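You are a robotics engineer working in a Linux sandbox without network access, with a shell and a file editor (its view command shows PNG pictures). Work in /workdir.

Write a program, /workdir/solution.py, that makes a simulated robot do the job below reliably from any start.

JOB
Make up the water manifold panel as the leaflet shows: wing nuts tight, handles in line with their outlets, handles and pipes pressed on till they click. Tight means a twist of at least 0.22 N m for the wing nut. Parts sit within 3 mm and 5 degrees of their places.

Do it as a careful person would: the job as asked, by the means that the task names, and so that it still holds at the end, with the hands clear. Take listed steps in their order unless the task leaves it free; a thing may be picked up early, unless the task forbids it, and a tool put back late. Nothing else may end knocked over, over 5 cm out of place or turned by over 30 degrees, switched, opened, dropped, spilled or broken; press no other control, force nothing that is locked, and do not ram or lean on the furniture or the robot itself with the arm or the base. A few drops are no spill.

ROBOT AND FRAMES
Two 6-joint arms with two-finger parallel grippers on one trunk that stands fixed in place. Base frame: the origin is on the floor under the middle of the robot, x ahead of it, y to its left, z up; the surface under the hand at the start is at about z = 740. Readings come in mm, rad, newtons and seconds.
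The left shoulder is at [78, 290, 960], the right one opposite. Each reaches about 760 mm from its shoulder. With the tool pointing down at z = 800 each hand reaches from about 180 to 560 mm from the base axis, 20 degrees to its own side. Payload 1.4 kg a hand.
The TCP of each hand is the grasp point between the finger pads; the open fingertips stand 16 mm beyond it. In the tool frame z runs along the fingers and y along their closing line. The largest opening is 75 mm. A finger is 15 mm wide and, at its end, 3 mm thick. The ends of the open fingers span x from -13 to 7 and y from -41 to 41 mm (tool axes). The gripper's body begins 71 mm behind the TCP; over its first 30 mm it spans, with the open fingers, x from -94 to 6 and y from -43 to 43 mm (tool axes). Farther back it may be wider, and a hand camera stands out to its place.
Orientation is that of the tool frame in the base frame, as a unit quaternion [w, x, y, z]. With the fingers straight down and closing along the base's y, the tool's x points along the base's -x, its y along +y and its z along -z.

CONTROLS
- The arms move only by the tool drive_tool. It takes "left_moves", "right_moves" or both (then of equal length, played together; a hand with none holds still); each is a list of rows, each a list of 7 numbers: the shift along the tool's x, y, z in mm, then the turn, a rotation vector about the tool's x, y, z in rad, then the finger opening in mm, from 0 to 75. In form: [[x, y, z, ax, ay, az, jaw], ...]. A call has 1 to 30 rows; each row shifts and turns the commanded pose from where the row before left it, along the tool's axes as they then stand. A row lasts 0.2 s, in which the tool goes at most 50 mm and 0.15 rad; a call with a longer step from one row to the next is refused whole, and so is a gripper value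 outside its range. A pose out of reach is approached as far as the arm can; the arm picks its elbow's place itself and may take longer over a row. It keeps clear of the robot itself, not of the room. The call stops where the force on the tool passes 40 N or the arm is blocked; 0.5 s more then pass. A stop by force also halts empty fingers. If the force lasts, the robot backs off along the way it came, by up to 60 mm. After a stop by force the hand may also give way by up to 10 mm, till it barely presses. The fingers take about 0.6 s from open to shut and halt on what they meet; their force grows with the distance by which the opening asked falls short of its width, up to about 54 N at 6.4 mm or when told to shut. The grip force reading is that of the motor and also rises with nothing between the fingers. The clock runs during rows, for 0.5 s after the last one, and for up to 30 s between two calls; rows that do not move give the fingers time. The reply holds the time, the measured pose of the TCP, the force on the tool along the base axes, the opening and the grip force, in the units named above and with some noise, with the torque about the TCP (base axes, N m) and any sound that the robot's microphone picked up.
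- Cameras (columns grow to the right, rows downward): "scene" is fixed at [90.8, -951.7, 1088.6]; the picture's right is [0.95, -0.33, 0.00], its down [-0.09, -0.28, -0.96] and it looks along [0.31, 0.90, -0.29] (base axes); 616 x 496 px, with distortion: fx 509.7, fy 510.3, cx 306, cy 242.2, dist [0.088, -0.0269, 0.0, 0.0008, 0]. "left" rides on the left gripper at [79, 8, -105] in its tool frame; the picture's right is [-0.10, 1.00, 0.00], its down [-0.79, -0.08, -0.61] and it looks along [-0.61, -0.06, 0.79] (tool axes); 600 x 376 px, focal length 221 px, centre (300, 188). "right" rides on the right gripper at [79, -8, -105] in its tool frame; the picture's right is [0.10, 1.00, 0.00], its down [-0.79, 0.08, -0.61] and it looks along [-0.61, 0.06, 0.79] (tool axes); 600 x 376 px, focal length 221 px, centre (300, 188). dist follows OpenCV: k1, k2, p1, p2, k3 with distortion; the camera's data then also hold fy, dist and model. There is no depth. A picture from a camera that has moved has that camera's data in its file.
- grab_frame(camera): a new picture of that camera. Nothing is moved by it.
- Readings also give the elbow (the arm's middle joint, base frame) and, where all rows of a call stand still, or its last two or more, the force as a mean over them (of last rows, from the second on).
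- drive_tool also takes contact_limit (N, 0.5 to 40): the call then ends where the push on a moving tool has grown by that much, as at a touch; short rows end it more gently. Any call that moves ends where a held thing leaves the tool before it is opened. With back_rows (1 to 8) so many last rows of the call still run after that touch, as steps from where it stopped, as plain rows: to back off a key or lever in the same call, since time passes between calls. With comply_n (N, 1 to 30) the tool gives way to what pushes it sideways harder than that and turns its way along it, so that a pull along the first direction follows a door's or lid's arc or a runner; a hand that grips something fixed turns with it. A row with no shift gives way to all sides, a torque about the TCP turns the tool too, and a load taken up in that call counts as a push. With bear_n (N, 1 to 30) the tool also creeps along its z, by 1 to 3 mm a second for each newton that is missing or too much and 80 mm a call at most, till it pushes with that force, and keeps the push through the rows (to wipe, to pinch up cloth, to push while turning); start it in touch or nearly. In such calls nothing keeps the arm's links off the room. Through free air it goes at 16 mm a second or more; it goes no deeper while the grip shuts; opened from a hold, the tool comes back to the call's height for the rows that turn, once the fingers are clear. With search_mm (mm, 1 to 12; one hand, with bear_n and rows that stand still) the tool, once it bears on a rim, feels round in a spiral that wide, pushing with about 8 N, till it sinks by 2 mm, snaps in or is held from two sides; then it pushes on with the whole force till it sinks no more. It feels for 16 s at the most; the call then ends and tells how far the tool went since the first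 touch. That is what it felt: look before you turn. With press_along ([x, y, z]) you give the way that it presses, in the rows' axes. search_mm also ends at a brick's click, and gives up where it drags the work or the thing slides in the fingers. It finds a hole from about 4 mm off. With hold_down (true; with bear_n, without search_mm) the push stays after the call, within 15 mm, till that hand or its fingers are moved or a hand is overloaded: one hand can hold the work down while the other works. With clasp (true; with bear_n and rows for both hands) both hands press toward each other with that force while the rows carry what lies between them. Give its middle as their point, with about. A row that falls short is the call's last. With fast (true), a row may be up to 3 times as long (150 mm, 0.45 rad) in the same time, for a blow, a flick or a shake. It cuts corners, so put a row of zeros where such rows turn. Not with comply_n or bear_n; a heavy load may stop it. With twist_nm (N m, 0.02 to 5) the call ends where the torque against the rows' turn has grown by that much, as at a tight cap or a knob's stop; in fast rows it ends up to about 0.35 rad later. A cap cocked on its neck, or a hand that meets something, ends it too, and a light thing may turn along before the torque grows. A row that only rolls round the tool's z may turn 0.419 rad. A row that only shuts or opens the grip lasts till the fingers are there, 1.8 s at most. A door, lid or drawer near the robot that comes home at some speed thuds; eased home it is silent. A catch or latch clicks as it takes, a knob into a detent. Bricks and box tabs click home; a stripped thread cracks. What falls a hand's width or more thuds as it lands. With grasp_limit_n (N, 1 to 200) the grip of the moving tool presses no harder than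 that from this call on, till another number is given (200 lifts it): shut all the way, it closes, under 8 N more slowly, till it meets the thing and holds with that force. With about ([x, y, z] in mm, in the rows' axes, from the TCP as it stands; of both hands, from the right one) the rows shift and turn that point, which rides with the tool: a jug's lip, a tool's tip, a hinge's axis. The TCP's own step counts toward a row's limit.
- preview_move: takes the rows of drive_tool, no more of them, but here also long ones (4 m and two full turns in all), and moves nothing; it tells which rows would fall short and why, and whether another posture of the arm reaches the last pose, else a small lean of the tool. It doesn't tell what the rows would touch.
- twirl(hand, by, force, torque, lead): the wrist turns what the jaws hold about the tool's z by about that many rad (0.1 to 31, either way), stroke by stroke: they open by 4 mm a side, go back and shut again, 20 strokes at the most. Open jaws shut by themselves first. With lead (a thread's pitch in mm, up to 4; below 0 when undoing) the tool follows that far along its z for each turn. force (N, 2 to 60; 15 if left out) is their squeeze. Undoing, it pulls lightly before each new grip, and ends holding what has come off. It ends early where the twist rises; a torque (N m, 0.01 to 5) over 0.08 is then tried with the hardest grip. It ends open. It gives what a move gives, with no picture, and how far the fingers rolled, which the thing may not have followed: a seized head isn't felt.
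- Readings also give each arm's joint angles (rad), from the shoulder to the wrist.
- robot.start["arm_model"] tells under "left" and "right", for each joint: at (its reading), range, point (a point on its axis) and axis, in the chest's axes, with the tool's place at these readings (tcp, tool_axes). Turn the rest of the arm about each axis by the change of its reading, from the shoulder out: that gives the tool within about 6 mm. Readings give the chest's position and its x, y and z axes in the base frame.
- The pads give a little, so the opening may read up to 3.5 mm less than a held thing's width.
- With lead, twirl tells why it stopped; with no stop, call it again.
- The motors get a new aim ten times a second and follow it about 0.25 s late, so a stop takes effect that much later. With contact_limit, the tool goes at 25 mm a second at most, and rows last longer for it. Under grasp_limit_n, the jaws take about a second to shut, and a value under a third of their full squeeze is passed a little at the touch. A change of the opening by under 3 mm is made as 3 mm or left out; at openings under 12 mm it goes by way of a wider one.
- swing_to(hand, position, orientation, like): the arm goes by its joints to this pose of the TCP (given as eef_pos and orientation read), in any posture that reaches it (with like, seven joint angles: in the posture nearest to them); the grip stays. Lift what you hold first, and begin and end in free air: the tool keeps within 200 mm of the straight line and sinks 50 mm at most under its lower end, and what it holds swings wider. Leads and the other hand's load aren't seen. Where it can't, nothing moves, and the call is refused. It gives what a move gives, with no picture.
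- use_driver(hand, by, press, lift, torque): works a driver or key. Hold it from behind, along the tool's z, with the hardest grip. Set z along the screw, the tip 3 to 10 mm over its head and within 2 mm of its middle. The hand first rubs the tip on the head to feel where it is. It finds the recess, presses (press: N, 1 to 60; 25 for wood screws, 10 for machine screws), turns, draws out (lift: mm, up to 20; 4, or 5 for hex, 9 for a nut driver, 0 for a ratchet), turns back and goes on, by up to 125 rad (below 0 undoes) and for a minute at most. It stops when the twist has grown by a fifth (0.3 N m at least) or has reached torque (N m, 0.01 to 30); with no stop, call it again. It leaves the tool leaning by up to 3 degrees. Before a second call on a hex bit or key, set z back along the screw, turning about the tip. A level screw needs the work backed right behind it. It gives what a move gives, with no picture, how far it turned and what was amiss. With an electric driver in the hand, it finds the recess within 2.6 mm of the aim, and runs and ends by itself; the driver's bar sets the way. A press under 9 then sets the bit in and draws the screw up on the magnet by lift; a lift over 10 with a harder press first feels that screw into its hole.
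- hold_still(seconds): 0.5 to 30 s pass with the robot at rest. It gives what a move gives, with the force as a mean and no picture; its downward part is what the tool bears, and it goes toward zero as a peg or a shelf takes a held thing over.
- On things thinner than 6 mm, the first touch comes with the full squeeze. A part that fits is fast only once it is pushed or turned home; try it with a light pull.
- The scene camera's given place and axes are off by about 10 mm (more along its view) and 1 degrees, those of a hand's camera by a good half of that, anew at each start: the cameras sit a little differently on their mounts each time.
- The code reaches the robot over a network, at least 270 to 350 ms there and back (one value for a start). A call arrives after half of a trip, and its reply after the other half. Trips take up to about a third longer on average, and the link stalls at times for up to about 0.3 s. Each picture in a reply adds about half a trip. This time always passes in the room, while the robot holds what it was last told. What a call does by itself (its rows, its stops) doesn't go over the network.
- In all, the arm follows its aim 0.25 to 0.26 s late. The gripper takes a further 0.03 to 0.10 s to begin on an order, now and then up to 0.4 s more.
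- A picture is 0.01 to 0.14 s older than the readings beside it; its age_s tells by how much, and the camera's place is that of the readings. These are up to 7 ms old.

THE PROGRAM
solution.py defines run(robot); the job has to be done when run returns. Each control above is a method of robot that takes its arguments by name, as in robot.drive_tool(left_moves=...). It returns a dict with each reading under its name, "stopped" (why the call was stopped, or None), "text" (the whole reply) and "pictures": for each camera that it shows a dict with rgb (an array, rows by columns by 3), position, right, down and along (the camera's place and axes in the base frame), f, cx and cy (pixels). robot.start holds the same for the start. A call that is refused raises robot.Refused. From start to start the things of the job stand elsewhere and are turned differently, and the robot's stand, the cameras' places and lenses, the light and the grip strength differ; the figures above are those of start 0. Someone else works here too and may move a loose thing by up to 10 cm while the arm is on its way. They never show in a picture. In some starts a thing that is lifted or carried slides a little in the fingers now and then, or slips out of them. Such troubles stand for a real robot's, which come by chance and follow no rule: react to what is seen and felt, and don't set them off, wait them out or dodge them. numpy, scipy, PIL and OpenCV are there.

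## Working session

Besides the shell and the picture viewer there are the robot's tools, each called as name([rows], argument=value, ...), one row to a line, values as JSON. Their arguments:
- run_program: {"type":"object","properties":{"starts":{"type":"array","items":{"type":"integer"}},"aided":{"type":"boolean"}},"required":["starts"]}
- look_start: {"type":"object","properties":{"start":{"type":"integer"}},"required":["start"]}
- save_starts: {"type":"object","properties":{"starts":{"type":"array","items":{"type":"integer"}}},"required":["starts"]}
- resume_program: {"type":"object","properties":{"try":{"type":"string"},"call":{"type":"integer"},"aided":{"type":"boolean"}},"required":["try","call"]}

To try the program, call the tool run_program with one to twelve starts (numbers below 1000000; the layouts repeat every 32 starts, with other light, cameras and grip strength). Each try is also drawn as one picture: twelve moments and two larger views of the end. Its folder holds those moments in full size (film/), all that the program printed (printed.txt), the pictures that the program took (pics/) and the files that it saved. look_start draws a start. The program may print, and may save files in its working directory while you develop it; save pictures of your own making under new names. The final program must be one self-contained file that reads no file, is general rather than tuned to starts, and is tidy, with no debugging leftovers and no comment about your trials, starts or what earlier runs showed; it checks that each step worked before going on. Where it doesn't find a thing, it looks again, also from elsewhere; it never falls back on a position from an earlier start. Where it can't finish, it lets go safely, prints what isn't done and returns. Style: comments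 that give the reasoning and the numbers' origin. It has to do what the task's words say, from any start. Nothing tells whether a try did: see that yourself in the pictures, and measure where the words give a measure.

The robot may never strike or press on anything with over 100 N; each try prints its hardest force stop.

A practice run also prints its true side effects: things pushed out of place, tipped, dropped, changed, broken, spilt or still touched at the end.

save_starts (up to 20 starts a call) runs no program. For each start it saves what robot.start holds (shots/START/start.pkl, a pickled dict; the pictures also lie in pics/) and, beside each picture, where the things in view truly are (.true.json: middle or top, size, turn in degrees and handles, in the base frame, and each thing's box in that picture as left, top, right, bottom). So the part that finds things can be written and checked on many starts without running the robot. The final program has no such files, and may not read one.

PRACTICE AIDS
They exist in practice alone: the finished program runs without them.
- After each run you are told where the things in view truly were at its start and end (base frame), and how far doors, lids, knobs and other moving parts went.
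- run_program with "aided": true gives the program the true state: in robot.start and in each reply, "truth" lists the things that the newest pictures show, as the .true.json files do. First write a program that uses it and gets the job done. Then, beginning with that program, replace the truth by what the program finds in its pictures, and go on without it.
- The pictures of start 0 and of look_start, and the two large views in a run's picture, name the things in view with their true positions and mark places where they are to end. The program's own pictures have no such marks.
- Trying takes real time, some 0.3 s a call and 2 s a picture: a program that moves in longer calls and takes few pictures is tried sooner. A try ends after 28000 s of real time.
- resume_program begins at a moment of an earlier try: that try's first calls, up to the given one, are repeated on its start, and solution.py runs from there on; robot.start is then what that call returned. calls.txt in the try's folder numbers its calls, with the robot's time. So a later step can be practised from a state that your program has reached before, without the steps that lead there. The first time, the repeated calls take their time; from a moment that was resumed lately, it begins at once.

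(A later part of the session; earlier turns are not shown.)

```bash
cd /workdir; cat exp/e11.py; cat src/arm.py
```

```text
def jac(ch,q):
    F=np.array(ch.frames(q)); p=np.einsum('jab,jb->ja',F[:,:3,:3],ch.point)+F[:,:3,3]; ax=np.einsum('jab,jb->ja',F[:,:3,:3],ch.axis); T=F[-1]@ch.home
    return np.hstack([np.cross(ax,T[:3,3]-p)/1000,ax])
def sync(a):
    T=a.read; x,y,z,w=Rot.from_matrix(T[:3,:3]).as_quat(); t=time.time()
    r=a.robot.swing_to(hand=a.hand,position=[float(v) for v in T[:3,3]],orientation=[float(v) for v in (w,x,y,z)],like=[float(v) for v in a.reply[a.hand+'_joint angles']])
    say('SYNC',r['time']-a.reply['time'],round(time.time()-t,1),r['text'][-150:].replace('\n','|')); a.aim=T; a.set(a.chain.ik(read_pose(r,a.hand))[0]); a.reply=r; say(' lead',(a.lead*1000).round())
def exact(a,T,n=1):
    a.drive(between(a.aim,a.chain.fk(a.reading(T)),25,.12),1); a.settle(T,free=False); return a.lead*1000
def experiment(robot):
    b=Job(robot); b.attempt(b.survey); a=b.arms[1]; b.park(a.other); P=b.panel.T
    here=lambda x,y,z,az,lean,roll=0: pose(tool(az,lean,roll),carry(P,np.array([[x,y,z]]))[0])
    a.jaw=0.; a.go(here(-20,0,130,.4,.1),b.relief())
    for turn in range(2):
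        say('stop?',a.drive([a.aim@pose(spin(Z,k*.13)) for k in range(1,5)],twist_nm=.02))
        sync(a)
        L=np.array([exact(a,here(DICE.uniform(-100,0),DICE.uniform(-150,50),DICE.uniform(110,150),.4,DICE.uniform(0,.4),DICE.uniform(-.7,.7))) for _ in range(7)])
        say('LEADS',L.mean(0).round(1),L.std(0).round(1))
    D=[]
    for az,lean,roll in (.4,0,0),(.4,.7,0),(1.6,.6,-1.2),(-.7,.6,1.1):
        T=here(-30,0,18,az,lean,roll)
        try: a.go(moved(T,30*UP),b.relief(a.other.column))
        except Trouble as e: say(e); continue
        sync(a); a.settle(T,free=False)
        for k in range(14):
            a.drive([moved(a.aim,-3*UP)],3); F=np.array(a.reply['right_mean force'])
            D.append(np.r_[lean,a.lead*1000,jac(a.chain,a.q)@np.r_[F,0,0,0],F,a.reply['right_ft_torque'],a.q,a.T[2,3]]); say('P',D[-1][1:7].round(),D[-1][7:13].round(1),F)
            if np.linalg.norm(F)>28: break
        a.relax(); a.line(moved(a.T,60*UP))
    np.save('press.npy',D)
    m=b.manifolds[RED][0]; b.attempt(b.fit_manifold,m)
    h=min(b.handles[RED],key=lambda h:-h.T[2,2])
    global seat_at
    old=seat_at; seat_at=lambda *p: old(*p)@pose(spin(Z,.17)); seat=b.press_on(h,STEM_X,STEM_FOOT,STEM_TOP-STEM_FOOT); seat_at=old; mark(b,'h')
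    say('HANDLE',rel(b,h))
    for turn in range(2):
        seat=old(*seat[:3,3]); h.loosen(h.doubt(.1,.01,.3,.3)); b.inspect(h.middle,40,watch=h); say('SEEN',ms(b,h,seat),rel(b,h))
        r=b.route(h,(b.panel.T@seat)[None],20); a=r.arm; a.jaw=b.roomy(h.T@r.pick,h,h.kind.width[r.way]); a.go(backed(h.T@r.pick,20),b.relief(a.other.column)); b.look(a,h); a.settle(h.T@r.pick); a.grip(0)
        hold=inv(h.T)@a.T; H=h.T; yaw=np.radians(b.miss(h,seat)[2])
        for k in np.linspace(0,1.3,5)[1:]:
            a.drive([a.chain.fk(a.reading(H@pose(spin(Z,-yaw*k))@hold))],3); say('TURN',k,ms(b,type('x',(),dict(T=a.T@inv(hold))),seat),a.reply[a.hand+'_ft_torque'],a.opening,a.sounds)
        h.lay(b.panel.T@seat,b.panel,.1,.01,.3,.3); a.relax(); a.grip(a.opening+14); a.line(backed(a.T,35)); b.look(a,h); say('AFTER',ms(b,h,seat),rel(b,h))


# ---------------------------------------------------------------- moving

class Trouble(Exception):
    """A step did not work; the message says how."""


class Slipped(Trouble):
    """What the hand held is gone."""


def tool(azimuth, lean, roll=0):
    """The fingers lean from straight down toward the azimuth, and the hand is rolled about them."""
    return spin(UP, azimuth) @ spin([0, -1, 0], lean) @ spin(UP, roll) @ DOWN


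def poses(R, p):
    T = np.zeros(np.broadcast_shapes(R.shape[:-2], np.shape(p)[:-1]) + (4, 4))
    T[..., :3, :3], T[..., :3, 3], T[..., 3, 3] = R, p, 1
    return T


def moved(T, shift):
    return poses(T[..., :3, :3], T[..., :3, 3] + shift)


def backed(T, way):
    return moved(T, -way * T[..., :3, 2])


def apart(A, B):
    """The distance and the angle between two poses."""
    return np.linalg.norm(A[:3, 3] - B[:3, 3]), np.linalg.norm(rotvec(A[:3, :3].T @ B[:3, :3]))


def blend(A, B, shares):
    v = rotvec(A[:3, :3].T @ B[:3, :3])
    return [pose(A[:3, :3] @ rot(v * t), A[:3, 3] + (B[:3, 3] - A[:3, 3]) * t) for t in shares]


def between(A, B, step, turn):
    """Poses from A to B; the last steps shrink, since a joint that stops from speed overshoots by chance."""
    distance, angle = apart(A, B)
    rows, steps = max(distance / step, angle / turn), [min(1.5 / step, 1)]
    while sum(steps) < rows:
        steps.append(min(steps[-1] * 1.7, 1))
    return blend(A, B, np.cumsum(steps[::-1]) / sum(steps))


class Arm(Limb):
    """Poses given to it are true ones; its aim is the pose last commanded, in the readings' terms."""
    # By how much the aim may lead each joint before it turns, in rad, by the readings. The elbow's
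    # sign is opposite so that, in a tremor, it takes back most of what the shoulder moves the hand.
    FRICTION = np.array([3.5, 9, -10, 12, 12, 14]) / 1000
    TREMOR = np.array([3, -2.8, 2.5, -2.1, 1.7, -1.4, 1.1, -0.9, 0])
    STIFF = 1.4   # N for each mm that the aim lies beyond a touch, by the readings
    CLEAR = 10    # mm that a travelling hand keeps beyond its margins, as it trails and cuts corners

    def __init__(self, world, robot, hand):
        super().__init__(world, robot.start, hand)
        self.robot, self.side = robot, 1 if hand == 'left' else -1
        self.aim, self.jaw = read_pose(robot.start, hand), 75.0
        self.other = self.held = self.reply = None
        self.sounds = ''
        self.rest = np.array([-1.05, -0.2, 1.9, 1.35, np.pi / 2, 0])   # hand down, out at its own side

    @property
    def read(self):
        return self.chain.fk(self.q)

    @property
    def lead(self):
        return self.chain.ik(self.aim)[0] - self.q

    @property
    def column(self):
        return self.chain.point[0], self.T[:3, 3]

    @property
    def parked(self):
        return self.chain.point[0], self.chain.fk(self.rest)[:3, 3]

    @property
    def push(self):
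        """The upward force on the tool, in N."""
        return self.reply.get(self.hand + '_mean force', self.reply[self.hand + '_force'])[2]

    def _call(self, rows, **how):
        reply = self.robot.drive_tool(**{self.hand + '_moves': [[*map(float, row), self.jaw] for row in rows]}, **how)
        self.sounds += str(reply.get('heard', ''))
        for arm in self, self.other:
            arm.reply = reply
            arm.set(arm.chain.ik(read_pose(reply, arm.hand))[0], reply[arm.hand + '_opening'])
        return reply['stopped']

    def drive(self, aims, rest=0, **how):
        """Runs through these aims and rests; returns why it was stopped, if it was."""
        pairs, aims = list(zip([self.aim, *aims], aims)), []
        for a, b in pairs:   # a row may go 50 mm and 0.15 rad
            aims += blend(a, b, np.linspace(0, 1, int(max(np.divide(apart(a, b), (49, 0.149)))) + 2)[1:])
        steps = [inv(a) @ b for a, b in zip([self.aim, *aims], aims)]
        rows = [np.r_[step[:3, 3], rotvec(step[:3, :3])] for step in steps] + [np.zeros(6)] * rest
        for first in range(0, len(rows), 30):
            stopped = self._call(rows[first:first + 30], **how)
            if stopped:   # the arm falls back to where it was stopped, and that is its new aim
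                self._call(np.zeros((2, 6)))
                self.aim = self.read
            elif steps:
                self.aim = aims[min(first + 30, len(aims)) - 1]
            if self.held is not None and self.jaw == 0 and self.opening < 0.6 * self.held.width - 2:
                raise Slipped('the %s slipped out of the fingers' % self.held.name)
            if stopped:
                return stopped

    def grip(self, opening):
        self.jaw = float(np.clip(opening, 0, 75))
        self.drive([], 2)

    def line(self, T, step=10, rest=1, **how):
        """Goes straight to a pose, keeping the lead that the aim has over the soft joints."""
        return self.drive(between(self.aim, self.chain.fk(self.reading(T) + self.lead), step, 0.1), rest, **how)

    def follow(self, way, **how):
        """Moves along a curve from where it stands; the aim leads each joint by its friction, so that it keeps to it."""
        q = np.array([self.q] + [self.reading(T) for T in way])
        leads = 0.8 * abs(self.FRICTION) * np.tanh(np.gradient(q, axis=0) / 0.004)
        leads[0] *= 0.5
        return self.drive(self.chain.fk(q + leads), 1, **how)

    def relax(self):
        """Takes the aim back to where the tool is, so that it no longer pushes."""
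        if abs(self.lead / self.FRICTION).max() > 1:
            self.drive(between(self.aim, self.read, 12, 0.1), 1)

    def settle(self, T, shake=3, free=True):
        """Goes to a pose exactly: a dying tremor of the aim leaves each joint in the middle of its friction."""
        goal = self.chain.fk(self.reading(T))
        way = between(self.aim, goal, 6, 0.09) + [goal] * 4
        tremor = np.r_[np.zeros(max(len(way) - len(self.TREMOR), 0)), self.TREMOR.clip(-shake, shake)]
        q = self.chain.ik(np.array(way + [goal] * (len(tremor) - len(way))))[0]
        stopped = self.drive(self.chain.fk(q + np.outer(tremor, self.FRICTION)))
        if stopped:
            raise Trouble('the %s arm was %s' % (self.hand, stopped))
        if free:   # what lead is left comes from the load or from my reckoning of the aim
            self.aim = self.chain.fk(self.q + self.lead - 0.55 * self.lead.clip(-2 * abs(self.FRICTION), 2 * abs(self.FRICTION)))

    def reaches(self, T, relief):
        """The room to the joints' limits at these poses; below 0 also where the forearm comes too low,
        or where the fingers' roots, which the robot reckons as wide open, come near its stand."""
        room = self.room(T)
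        roots = carry(inv(self._base()) @ T, np.array([(x, y, -62) for x in (-92, 6) for y in (-68, 68)]))
        room[(roots[..., ::2] < np.add(relief.STAND, 5)).all(2).any(1)] = -1
        near = np.nonzero(room > 0)[0]
        if len(near):
            F = self.chain.frames(self.chain.ik(inv(self._base()) @ T[near])[0])[2]
            elbow, joint = self.chain.point[2:4]
            forearm = carry(self._base() @ F, joint + np.outer([-0.1, 0, 0.1, 0.2, 0.35], elbow - joint))
            room[near[(forearm[..., 2] - relief.top(forearm, -2)).min(1) < 50]] = -1
        return room

    def clearance(self, T, relief):
        """How far the hand and what it holds stay beyond their margins at each of these poses."""
        T = T.astype('f4')
        clear = (relief.gap(carry(T, skin(max(self.opening, self.jaw))), 1) - SKIN_MARGIN).min(1)
        if self.held is not None:
            clear = np.minimum(clear, relief.gap(carry(T @ self.held.local, self.held.shape.points), 1).min(1) - 2)
        return clear

    def way_out(self, q, relief):
        """Joint angles along the straight line by which the hand gets from q into free air: back, or up with a load."""
        T, way = self.true(q), np.arange(0, 80, 3)
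        T = moved(T, np.outer(way, -T[:3, 2] if self.held is None else UP))
        clear, room = self.clearance(T, relief), self.room(T)
        able = np.cumprod((clear > min(clear[0], 3) - 1.5) & (room > min(room[0], 0.03) - 0.01))
        last = np.where(able, clear.clip(None, self.CLEAR) - way / 50, -99).argmax()
        return self.chain.ik(inv(self._base()) @ T[:last + 1])[0] - self._bend(q)

    def way_to(self, q, relief):
        """A free way to q in three legs: out, across by the joints with the shoulder raised as needed, and in.

        Returns the joint angles along it and the share of full speed at each, or None."""
        out, into = self.way_out(self.q, relief), self.way_out(q, relief)[::-1]
        t, ways = np.linspace(0, 1, 121)[:, None], []
        for lift, early in [(0, 0)] + [(lift, early) for lift in (0.06, 0.15, 0.3, 0.5) for early in (0, 0.15)]:
            along = np.clip((t - early) / (1 - 2 * early), 0, 1)
            way = out[-1] + (into[0] - out[-1]) * along
            way[:, 1] -= lift * np.sin(np.pi * np.minimum(np.minimum(t, 1 - t) * 2, 0.5))[:, 0]
            T = self._base() @ self.chain.fk(way + self._bend(self.q) * (1 - along) + self._bend(q) * along)
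            clear = self.clearance(T, relief)
            ends, gone = clear[[0, -1]], np.linalg.norm(T[:, None, :3, 3] - T[[0, -1], :3, 3], axis=2)
            if (clear > (np.minimum(ends, 3) - 1.5 + gone / 20).min(1).clip(None, 4)).all():
                spare = (clear - (ends - 1.5 + gone / 3).min(1).clip(None, self.CLEAR)).min()
                ways.append((spare - lift, way, clear))
                if spare >= 0:
                    break
        if ways:
            _, way, clear = max(ways, key=lambda way: way[0])
            pace = np.r_[[0.25] * len(out), np.interp(clear, [3, self.CLEAR + 2], [0.3, 1]), [0.25] * len(into)]
            return np.vstack([out, way, into]), pace

    def go(self, T, relief, rest=3):
        """Takes the hand through free air to a pose."""
        plan = self.way_to(self.reading(T), relief)
        if plan is None:
            raise Trouble('no free way for the %s arm' % self.hand)
        way, pace = plan
        A = self.chain.fk(way)
        turns = np.arccos(np.clip((np.einsum('nij,nij->n', A[1:, :3, :3], A[:-1, :3, :3]) - 1) / 2, -1, 1))
        steps = np.r_[0, np.maximum(np.linalg.norm(np.diff(A[:, :3, 3], axis=0), axis=1) / 36, turns / 0.13)] + 1e-6
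        gone = np.cumsum(steps)   # in rows at full speed; the pace takes about three rows to change
        rows = np.cumsum(steps / (pace + 0.45 * abs(gone - gone[:, None])).min(1))
        way += (1 - gone / gone[-1])[:, None] * self.lead
        at = np.linspace(0, rows[-1], int(rows[-1]) + 2)[1:]
        stopped = self.drive(self.chain.fk(np.array([np.interp(at, rows, joint) for joint in way.T]).T), rest)
        # Friction alone reads up to about 15 N; more than that, with the aim well ahead, is a touch.
        if np.linalg.norm(self.reply[self.hand + '_force']) > 17 and abs(self.lead / self.FRICTION).max() > 2.5:
            self.relax()
            stopped = 'it touched something'
        self.aim = self.chain.fk(self.q + self.lead.clip(-abs(self.FRICTION), abs(self.FRICTION)))
        if stopped or apart(self.T, T)[0] > 25:
            raise Trouble('the %s arm fell short: %s' % (self.hand, stopped))

    def picture(self):
        view = View(self, self.robot.grab_frame(camera=self.hand)['pictures'][self.hand])
        self.set(view.q)
        self.age()
        return view
```

```bash
cd /workdir; cat src/hands.py src/job.py
```

```text
# ---------------------------------------------------------------- handling

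class Hands(Lookout):
    """Takes parts up, turns them by setting them down, and offers them to their seats."""

    def spots(self, part):
        """Free places on the mat to set a part down: one handy for each arm, and one that both reach."""
        relief = self.relief(but=[part])
        level = (abs(relief.height - self.tray.T[2, 3]) < 3).astype('u1')
        p = carry(self.tray.T, np.mgrid[-150:151:10, -380:381:10, 0:1].reshape(3, -1).T)
        free = cv2.distanceTransform(level, cv2.DIST_L2, 3).ravel()[relief.cells(p)] - part.shape.radius
        far = np.array([np.linalg.norm((p - arm.chain.point[0])[:, :2], axis=1) for arm in self.arms])
        spots = []
        for awkward in (*abs(far - 360), far.max(0) - 400):   # 360 mm out, the hand can lean every way
            cost = awkward / 100 + 20 / free.clip(0.01)
            if free.max() > 3 and all(np.linalg.norm(p[cost.argmin()] - spot) > 40 for spot in spots):
                spots.append(p[cost.argmin()])
        return spots

    def route(self, part, goals, rise, extra=0):
        """Plans the part's way to one of these poses, from which the hand must be able to rise so far."""
        def goal_costs(arm, relief, T, opening):
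            return pose_costs(arm, relief, T, opening, rise) + np.reshape(extra, (-1, 1, 1))

        reliefs = {arm: self.relief(arm.other.parked, [part]) for arm in self.arms}
        options = {arm: picks(arm, self.relief(arm.other.parked), reliefs[arm], part) for arm in self.arms}
        route = Route(part, options, reliefs, goals, goal_costs, self.spots(part))
        if route.cost >= NEVER:
            part.misses = 2
            raise Trouble('I find no way to grip the %s and put it in place' % part.name)
        return route

    def roomy(self, T, part, width):
        """The opening that keeps the fingers best clear of a part and of its neighbours, with nothing else between them."""
        relief, openings = self.relief(), np.minimum(width + np.arange(6, 25, 2), 75)
        slack = np.min([relief.slack(np.array([backed(T, way)] * len(openings)), openings) for way in (0, 7, 14, 25)], 0)
        swept = np.minimum.accumulate(self.relief(but=[part]).slack(np.array([T] * len(openings)), openings))
        return openings[(np.minimum(slack, swept).clip(None, 2) - abs(openings - width - 16) / 100).argmax()]

    def expect(self, part, view):
        share = view.share(part)
        if share is not None and share < self.LOST:
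            part.misses = 2
            raise Trouble('the %s is not where I thought' % part.name)

    def take(self, route):
        part, arm, planned = route.part, route.arm, route.part.T
        width = part.kind.width[route.way]
        self.park(arm.other)
        arm.jaw = self.roomy(part.T @ route.pick, part, width)
        arm.go(backed(part.T @ route.pick, 35), self.relief(arm.other.column))
        part.loosen(part.doubt(0.02, 0.01, 0.7, 0.3))
        for back, shake in (17, 3), (0, 2):
            self.expect(part, self.look(arm, part))
            if np.dot(apart(part.T, planned), (1, part.shape.radius)) > 8:
                raise Trouble('the %s lies otherwise than I planned for' % part.name)
            arm.settle(backed(part.T @ route.pick, back), shake)
        # The jaws centre the part and square it to their pads; the rest of its pose stays as it was.
        off = inv(arm.T) @ part.T @ route.grip
        step = np.r_[rotvec(off[:3, :3]), off[:3, 3]] * [0, 1, 0, 1, 0, 1]
        arm.grip(0)
        if not -4 < arm.opening - width < 2:   # the pads give by up to 3.5 mm
            part.misses = 2
            raise Trouble('the grip on the %s reads %.1f mm' % (part.name, arm.opening))
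        A = adjoint(route.hold)
        part.put(arm.T @ nudge(step) @ inv(route.hold), A @ np.diag(np.array([0.025, 0.025, 0.04, 0.7, 0.4, 0.7]) ** 2) @ A.T, arm)
        arm.held, arm.load, part.width = part, part.kind.mass, width
        arm.line(moved(arm.T, 34 * UP), 8, 2)   # the pipes stand 20 mm deep in their blocks
        self.expect(part, self.look(arm))

    def over(self, arm, place, height):
        """The tool's pose that has the held part so high over a place."""
        T = moved(place @ inv(arm.held.local), height * UP)
        if arm.room(T) < -0.03:
            raise Trouble('the %s has turned in the fingers too far to be put in place' % arm.held.name)
        return T

    def let_go(self, arm, place, carrier, *doubt):
        """Opens, backs off and looks how the part has come to lie; it should be about at that place."""
        part = arm.held
        arm.relax()
        part.lay(place, carrier, *doubt)
        arm.held, arm.load = None, 0
        arm.grip(self.roomy(arm.T, part, part.width))
        arm.loosen(1)
        arm.line(backed(arm.T, 35), 9, 3)
        self.expect(part, self.look(arm, part))

    def set_down(self, arm, target, settled):
        """Puts the held part down; both poses are in the tray's axes."""
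        arm.go(self.over(arm, self.tray.T @ target, 22), self.relief(arm.other.column))
        self.expect(arm.held, self.look(arm))
        arm.settle(self.over(arm, self.tray.T @ target, 0), 1.7, free=False)
        self.let_go(arm, self.tray.T @ settled, self.tray, 0.1, 0.02, 2.5, 0.5)

    def bring(self, part, seats, rise):
        """Gets the part into a hand that can put it on one of these seats; returns that arm and seat."""
        for _ in range(6):
            self.review(part)
            route = self.route(part, self.panel.T @ np.array(seats), rise)
            stop = inv(self.tray.T) @ [route.target, route.settled]
            self.take(route)
            if route.goal is not None:
                return route.arm, seats[route.goal]
            self.set_down(route.arm, *stop)
        raise Trouble('the %s does not stay as I set it down' % part.name)

    def miss(self, part, seat):
        """How far a part is from its seat: its shift in the panel's axes, its tilt and its turn in degrees."""
        off = inv(self.panel.T @ seat) @ part.T
        turn = np.degrees([np.arccos(min(off[2, 2], 1)), np.arctan2(off[1, 0], off[0, 0])])
        return seat[:3, :3] @ off[:3, 3], *turn

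    def offer(self, arm, seat, mouth):
        """Holds the part in line with its seat, 5 mm over the height at which they would first touch."""
        arm.go(self.over(arm, self.panel.T @ seat, mouth + 24), self.relief(arm.other.column))
        self.expect(arm.held, self.look(arm))
        for height, shake in (11, 3), (5, 2.5), (5, 2):
            arm.settle(self.over(arm, self.panel.T @ seat, mouth + height), shake)
            self.expect(arm.held, self.look(arm))
            shift, tilt, _ = self.miss(arm.held, seat)
            if height == 5 and np.linalg.norm(shift[:2]) < 1.5 and tilt < 2:
                break

    def enter(self, arm, seat, mouth, depth):
        """Lowers the part with a light tremor till a picture shows it sunk so deep past the mouth.

        Where it stays on the rim it is lifted, looked at, and tried a little to another side."""
        part = arm.held
        for peck in range(9):
            aside = spin(UP, 2.4 * peck) @ X * 0.45 * np.sqrt(max(peck - 1, 0) * 2)
            for down in 4, 7, 10, 13:
                arm.settle(moved(self.over(arm, self.panel.T @ seat, mouth - down), aside), 1.6, free=False)
                sunk = mouth - self.miss(part, seat)[0][2]
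                if sunk > depth - 0.5 or down - sunk > 5:   # 5 mm of lag lean on it with about 7 N
                    break
            if sunk > depth - 0.5:   # or the hand has sunk alone, as the part gave way in the fingers
                arm.relax()
                arm.loosen(1)
                self.expect(part, self.look(arm))
                shift, tilt, _ = self.miss(part, seat)
                if np.linalg.norm(shift[:2]) < 2.5 and mouth - shift[2] > depth - 1.8 and tilt < 12:
                    return
            arm.settle(self.over(arm, self.panel.T @ seat, mouth + 6), 1.6)
            arm.loosen(1)
            self.expect(part, self.look(arm))
        raise Trouble('the %s does not go onto its seat' % part.name)

    def recover(self):
        """Gets the hands clear and empty after a step has gone wrong."""
        for arm in self.arms:
            part = arm.held
            if part is not None and arm.opening < 0.6 * part.width - 2:
                arm.held, arm.load = None, 0
                part.lay(moved(part.T, (self.relief().top(part.middle) + 8 - part.middle[2]) * UP), self.tray, 0.1, 0.1, 2, 2)
                part.misses = 2
            arm.relax()
            arm.loosen(2)
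            if arm.clearance(arm.T[None], self.relief())[0] < arm.CLEAR:
                if arm.held is None and arm.jaw == 0:
                    arm.grip(arm.opening + 12)
                arm.line(backed(arm.T, 35) if arm.held is None else moved(arm.T, 35 * UP), 8, 3)
            if arm.held is not None:
                self.put_away(arm)

    def put_away(self, arm):
        """Sets the held part down on a free spot, feeling for the touch, as I may be wrong about how it is held."""
        part, relief = arm.held, self.relief(arm.other.column)
        places = (resting_places(part.kind, self.spots(part))[:, None] @ part.kind.same).reshape(-1, 4, 4)
        T = eased(places, inv(part.local), part.kind) @ inv(part.local)
        best = pose_costs(arm, relief, T, part.width + 10, 32).argmin()
        arm.go(moved(T[best], 32 * UP), relief)
        arm.settle(moved(T[best], 20 * UP))
        arm.line(moved(T[best], -2 * UP), 3, contact_limit=7)
        with suppress(Trouble):
            self.let_go(arm, places[best], self.tray, 0.1, 0.05, 2.5, 1)
        part.misses = 2


# ---------------------------------------------------------------- the job

def seat_at(x, y, z):
    return pose(None, [x, y, z])


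class Job(Hands):
    """The leaflet's steps. A part counts as fitted, and gets its seat, only once a picture shows it there."""
    SIDE = {RED: 1, BLUE: -1}   # each manifold's outlets rest on the strip of its colour
    THREAD_Z = 58               # a nut slips this low over the stud's plain tip, by the pictures
    SNUG_Z = BAR_Z + 12.8       # and meets the bar here
    NUT_CLEAR = 50              # the opening that leaves 6 mm beside the wings' tips
    TWIST = 0.58                # N m as read: the job's 0.22, up to 0.15 of the wrist's friction, and 0.2 to be sure

    def free(self, seats):
        taken = [part.seat[:3, 3] for part in self.parts if part.seat is not None]
        return [seat for seat in seats if all(np.linalg.norm(seat[:3, 3] - p) > 3 for p in taken)]

    def check(self, part, seat, shift, height, tilt, turn):
        """Demands that the part lies within these limits of its seat; a doubt is settled from two more sides."""
        for last in False, True:
            off, *angles = self.miss(part, seat)
            if np.linalg.norm(off[:2]) < shift and abs(off[2]) < height and (np.abs(angles) < (tilt, turn)).all() and not part.misses:
                part.seat = seat
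                return
            if not last:
                part.loosen(part.doubt(0.03, 0.03, 1, 1))
                self.inspect(part.middle, 30 + part.shape.radius / 2, watch=part)
        raise Trouble('the %s is not right on its seat' % part.name)

    def set_aside(self, part):
        places = resting_places(part.kind, self.spots(part))
        route = self.route(part, moved(places, 0.5 * UP), 30, 3 * (places[:, 2, 2] < 0.9))
        stop = inv(self.tray.T) @ [route.target, route.settled]
        self.take(route)
        self.set_down(route.arm, *stop)

    def clear_way(self):
        """Moves small parts aside that lie on the panel, or that no hand could reach once it is built up."""
        built = [Ghost(self.manifolds[colour][0].shape, seat_at(side * SEAT_X, 0, SEAT_Z), self.panel) for colour, side in self.SIDE.items()]
        built += [Ghost(self.nuts[0].shape, seat_at(0, y, self.THREAD_Z), self.panel) for y in (STUD_Y, -STUD_Y)]
        manifolds = self.manifolds[RED] + self.manifolds[BLUE]

        def pick_cost(part, but=(), more=()):
            return min(cost for arm in self.arms for cost, _ in picks(
                arm, self.relief(arm.other.parked, but, more), self.relief(arm.other.parked, [part, *but], more), part))

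        for part in self.loose():
            outside = (abs(carry(inv(self.panel.T), part.middle[None])[0, :2]) - [130, 135]).max()
            if part not in manifolds and outside < 80:
                self.review(part)
                now = pick_cost(part)
                if now < NEVER and (outside < 0 or pick_cost(part, manifolds, built) > now + 3):
                    self.set_aside(part)

    def fit_manifold(self, part):
        self.clear_way()
        # 8 mm over its seat the round body is still 2 mm clear of the saddles' posts.
        arm, seat = self.bring(part, [seat_at(self.SIDE[part.colour] * SEAT_X, 0, SEAT_Z)], 40)
        self.offer(arm, seat, 8)
        self.enter(arm, seat, 8, 7.3)
        self.let_go(arm, self.panel.T @ seat, self.panel, 0.01, 0.015, 1, 1)
        self.check(part, seat, 2.3, 1.2, 1.8, 2)

    def fit_bar(self, part):
        mouth = STUD_TOP - BAR_Z
        arm, seat = self.bring(part, self.free([seat_at(0, y, BAR_Z) for y in (STUD_Y, -STUD_Y)]), mouth + 24)
        self.offer(arm, seat, mouth)
        self.enter(arm, seat, mouth, 8)
        # Its hole has 1 mm of play. It keeps inward till it is below the fence's top, 7.5 mm
        # up, then outward to pass the manifolds' collars, which stand 3.9 mm above the seat.
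        for height, outward in (4.5, -1.5), (-1.5, 2.5):
            place = self.panel.T @ moved(seat, outward * np.sign(seat[1, 3]) * Y)
            arm.settle(self.over(arm, place, height), 1.3, free=False)
        self.let_go(arm, self.panel.T @ seat, self.panel, 0.02, 0.04, 0.7, 1.2)
        self.check(part, seat, 2, 1.3, 2.3, 4)

    def start_nut(self, part):
        mouth = STUD_TOP - self.THREAD_Z
        studs = self.free([seat_at(0, y, self.THREAD_Z) for y in (STUD_Y, -STUD_Y)])
        arm, seat = self.bring(part, [stud @ pose(spin(Z, a)) for stud in studs for a in np.radians(range(0, 180, 15))], mouth + 24)
        self.offer(arm, seat, mouth)
        self.enter(arm, seat, mouth, 4.8)
        self.let_go(arm, self.panel.T @ seat, self.panel, 0.15, 0.03, 0.5, 1.2)
        self.check(part, seat, 2, 4, 10, 180)

    def on_stud(self, nut, turn=0):
        """The nut's pose, set true on its stud and turned clockwise so far along the thread of 1 mm pitch."""
        L = inv(self.panel.T) @ nut.T
        return self.panel.T @ pose(spin(Z, np.arctan2(L[1, 0], L[0, 0]) - turn), [*nut.seat[:2, 3], L[2, 3] - turn / 2 / np.pi])

    def to_go(self, nut):
        return (inv(self.panel.T) @ nut.T)[2, 3] - self.SNUG_Z

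    def plan_stroke(self, nut, snug):
        """The arm, the grip and the turns of the longest stroke about the stud, leaning if it is far."""
        turns, kind, plans = np.arange(25) * 0.135, nut.kind, []
        T = np.array([self.on_stud(nut, turn) for turn in turns])[:, None, None] @ kind.grips
        for arm in self.arms:
            costs = pose_costs(arm, self.relief(arm.other.parked, [nut]), T, self.NUT_CLEAR, 20).reshape(len(turns), -1)
            able = np.cumprod(costs < NEVER, 0)
            count = able.sum(0)
            worth = turns[1] * count - 0.3 * (costs * able).sum(0) / count.clip(1) - 0.1 * np.repeat(kind.depth - 8, len(kind.same))
            # Under a strong twist the pads slip off the wings' tips, while on the hub the wings catch them.
            worth -= 0.6 * snug * np.repeat(kind.width > 30, len(kind.same)) + 0.3 * (arm is not self.nearest(nut.middle))
            worth -= NEVER * (count < 4)
            k = worth.argmax()
            plans.append((worth[k], arm, k // len(kind.same), kind.grips.reshape(-1, 4, 4)[k], turns[1:count[k]]))
        worth, *plan = max(plans, key=lambda plan: plan[0])
        if worth < -NEVER / 2:
            raise Trouble('no hand can turn the wing nut')
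        return plan

    def stroke(self, nut, snug):
        """Turns the nut by one stroke; tells whether the twist ended it.

        The robot's stop only notices a twist that grows, so near the end I turn by 0.4 rad
        at a time, which adds 0.15 N m, and read the twist myself."""
        for _ in range(3):   # the nut may have lagged behind the last stroke
            arm, way, grip, turns = self.plan_stroke(nut, snug)
            planned = self.on_stud(nut)
            self.park(arm.other)
            arm.jaw = self.NUT_CLEAR
            arm.go(backed(planned @ grip, 20), self.relief(arm.other.column))
            self.expect(nut, self.look(arm, nut, (0.3, 0.02, 0.5, 1), (0, 0.6, -0.6, 1.2, -1.2, 1.6)))
            if apart(self.on_stud(nut), planned)[1] < 0.2:
                break
        else:
            raise Trouble('I am not sure how the wing nut stands')
        arm.settle(self.on_stud(nut) @ grip, 2.5)
        arm.grip(0)
        if not -4 < arm.opening - nut.kind.width[way] < 2:
            raise Trouble('the grip on the wing nut reads %.1f mm' % arm.opening)
        start, hold = arm.T, inv(self.on_stud(nut)) @ arm.T
        curve, count = [self.on_stud(nut, turn) @ hold for turn in turns], 3 if snug else len(turns)
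        for first in range(0, len(curve), count):
            stopped = arm.follow(curve[first:first + count], twist_nm=self.TWIST if snug else 0.3)
            stiff = 'torque' in str(stopped) or arm.reply[arm.hand + '_ft_torque'][2] > self.TWIST
            if stopped or stiff:
                break
        turned = (0.5 - rotvec(arm.T[:3, :3] @ start[:3, :3].T)[2]) % (2 * np.pi) - 0.5
        nut.lay(self.on_stud(nut, turned), self.panel, 0.1, 0.01, 0.3, 0.4)
        self.panel.loosen(spread(Z, 0.004, 0, 0.7, 0))
        arm.relax()
        arm.grip(self.NUT_CLEAR)
        arm.loosen(1)
        arm.line(backed(arm.T, 28), 9)
        return stiff

    def tighten(self, nut):
        """It is tight when it bears the full twist and lies on the bar."""
        for _ in range(45):
            if nut.stalls == 3:   # each further one would add to the strain on the thread
                raise Trouble('the wing nut jams above the bar')
            snug = nut.stalls > 0 or self.to_go(nut) < 1.8   # a stroke goes 0.5 mm, and I see its height to about 1
            nut.stalls = nut.stalls + 1 if self.stroke(nut, snug) else 0
            if snug and nut.stalls and self.to_go(nut) < 0.5 + nut.stalls:
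                nut.tight = True
                return
        raise Trouble('the wing nut does not get tight')

    def fit_nut(self, nut):
        if nut.seat is not None and nut.misses >= 2:
            seat, nut.seat = nut.seat, None
            self.locate(nut)
            self.check(nut, seat, 2, 8, 10, 180)
        if nut.seat is None:
            self.start_nut(nut)
        self.tighten(nut)

    def press_on(self, part, x, z, mouth):
        """Fits a part to a branch of the manifold of its colour: presses it straight down in steps of about 7 N till it clicks."""
        seats = [seat_at(self.SIDE[part.colour] * (SEAT_X + x), y, SEAT_Z + z) for y in BRANCHES]
        arm, seat = self.bring(part, self.free(seats), mouth + 24)
        self.offer(arm, seat, mouth)
        arm.sounds = ''
        self.enter(arm, seat, mouth, 4)
        for _ in range(16):
            room = 35 - arm.push   # at 40 N the robot would back off and pull the part out again
            if 'snap' in arm.sounds or room < 2 or arm.drive([moved(arm.aim, -min(room / arm.STIFF, 5) * UP)], 3):
                break
        self.panel.loosen(spread(Z, 0.004, 0, 0.7, 0))
        self.let_go(arm, self.panel.T @ seat, self.panel, 0.04, 0.015, 0.5, 1.2)
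        if 'snap' not in arm.sounds:
            raise Trouble('the %s has not clicked' % part.name)
        return seat

    def fit_handle(self, part):
        self.check(part, self.press_on(part, STEM_X, STEM_FOOT, STEM_TOP - STEM_FOOT), 2, 2.2, 4, 3.5)

    def fit_pipe(self, part):
        self.check(part, self.press_on(part, SOCKET_X, SOCKET_TOP - SOCKET_DEPTH, SOCKET_DEPTH), 2, 2.2, 4, 180)

    def to_do(self):
        """The first of the leaflet's steps that is not done, and the parts that it still lacks."""
        if not self.surveyed:
            return lambda _: self.survey(), [self.tray]
        far, near = (RED, BLUE) if self.panel.T[0, 0] > 0 else (BLUE, RED)   # in this order, so as not to reach over
        steps = ((self.fit_manifold, self.manifolds[far] + self.manifolds[near]), (self.fit_bar, self.bars), (self.fit_nut, self.nuts),
                 (self.fit_handle, self.handles[far] + self.handles[near]), (self.fit_pipe, self.pipes[far] + self.pipes[near]))
        for step, parts in steps:
            parts = [part for part in parts if part.seat is None or part in self.nuts and not part.tight]
            if parts:
                return step, parts
        return None, []

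    def attempt(self, step, *args):
        """Tells whether the step worked; it begins by clearing up if the one before did not."""
        try:
            if self.troubled:
                self.recover()
            step(*args)
            self.troubled = False
        except (Trouble, self.robot.Refused) as trouble:
            print('Trouble:', trouble)
            self.troubled = True
        return not self.troubled

    def build(self):
        """Works till all is done, or till the parts of a step have given trouble ten times each."""
        troubles = Counter()
        while True:
            step, parts = self.to_do()
            part = min(parts, key=lambda part: troubles[part], default=None)   # taking another first may free it
            if part is None or troubles[part] == 10:
                break
            troubles[part] += not self.attempt(step, part)
        for _ in range(4):
            if all(self.attempt(self.park, arm) for arm in self.arms):
                break


def run(robot):
    job = Job(robot)
    job.build()
    undone = Counter(part.name + ' not fitted' for part in job.parts if part.seat is None)
    undone += Counter('wing nut not tight' for nut in job.nuts if not nut.tight)
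    print('Not done: ' + ', '.join('%d x %s' % (n, what) for what, n in undone.items()) if undone else 'The panel is made up.')
```

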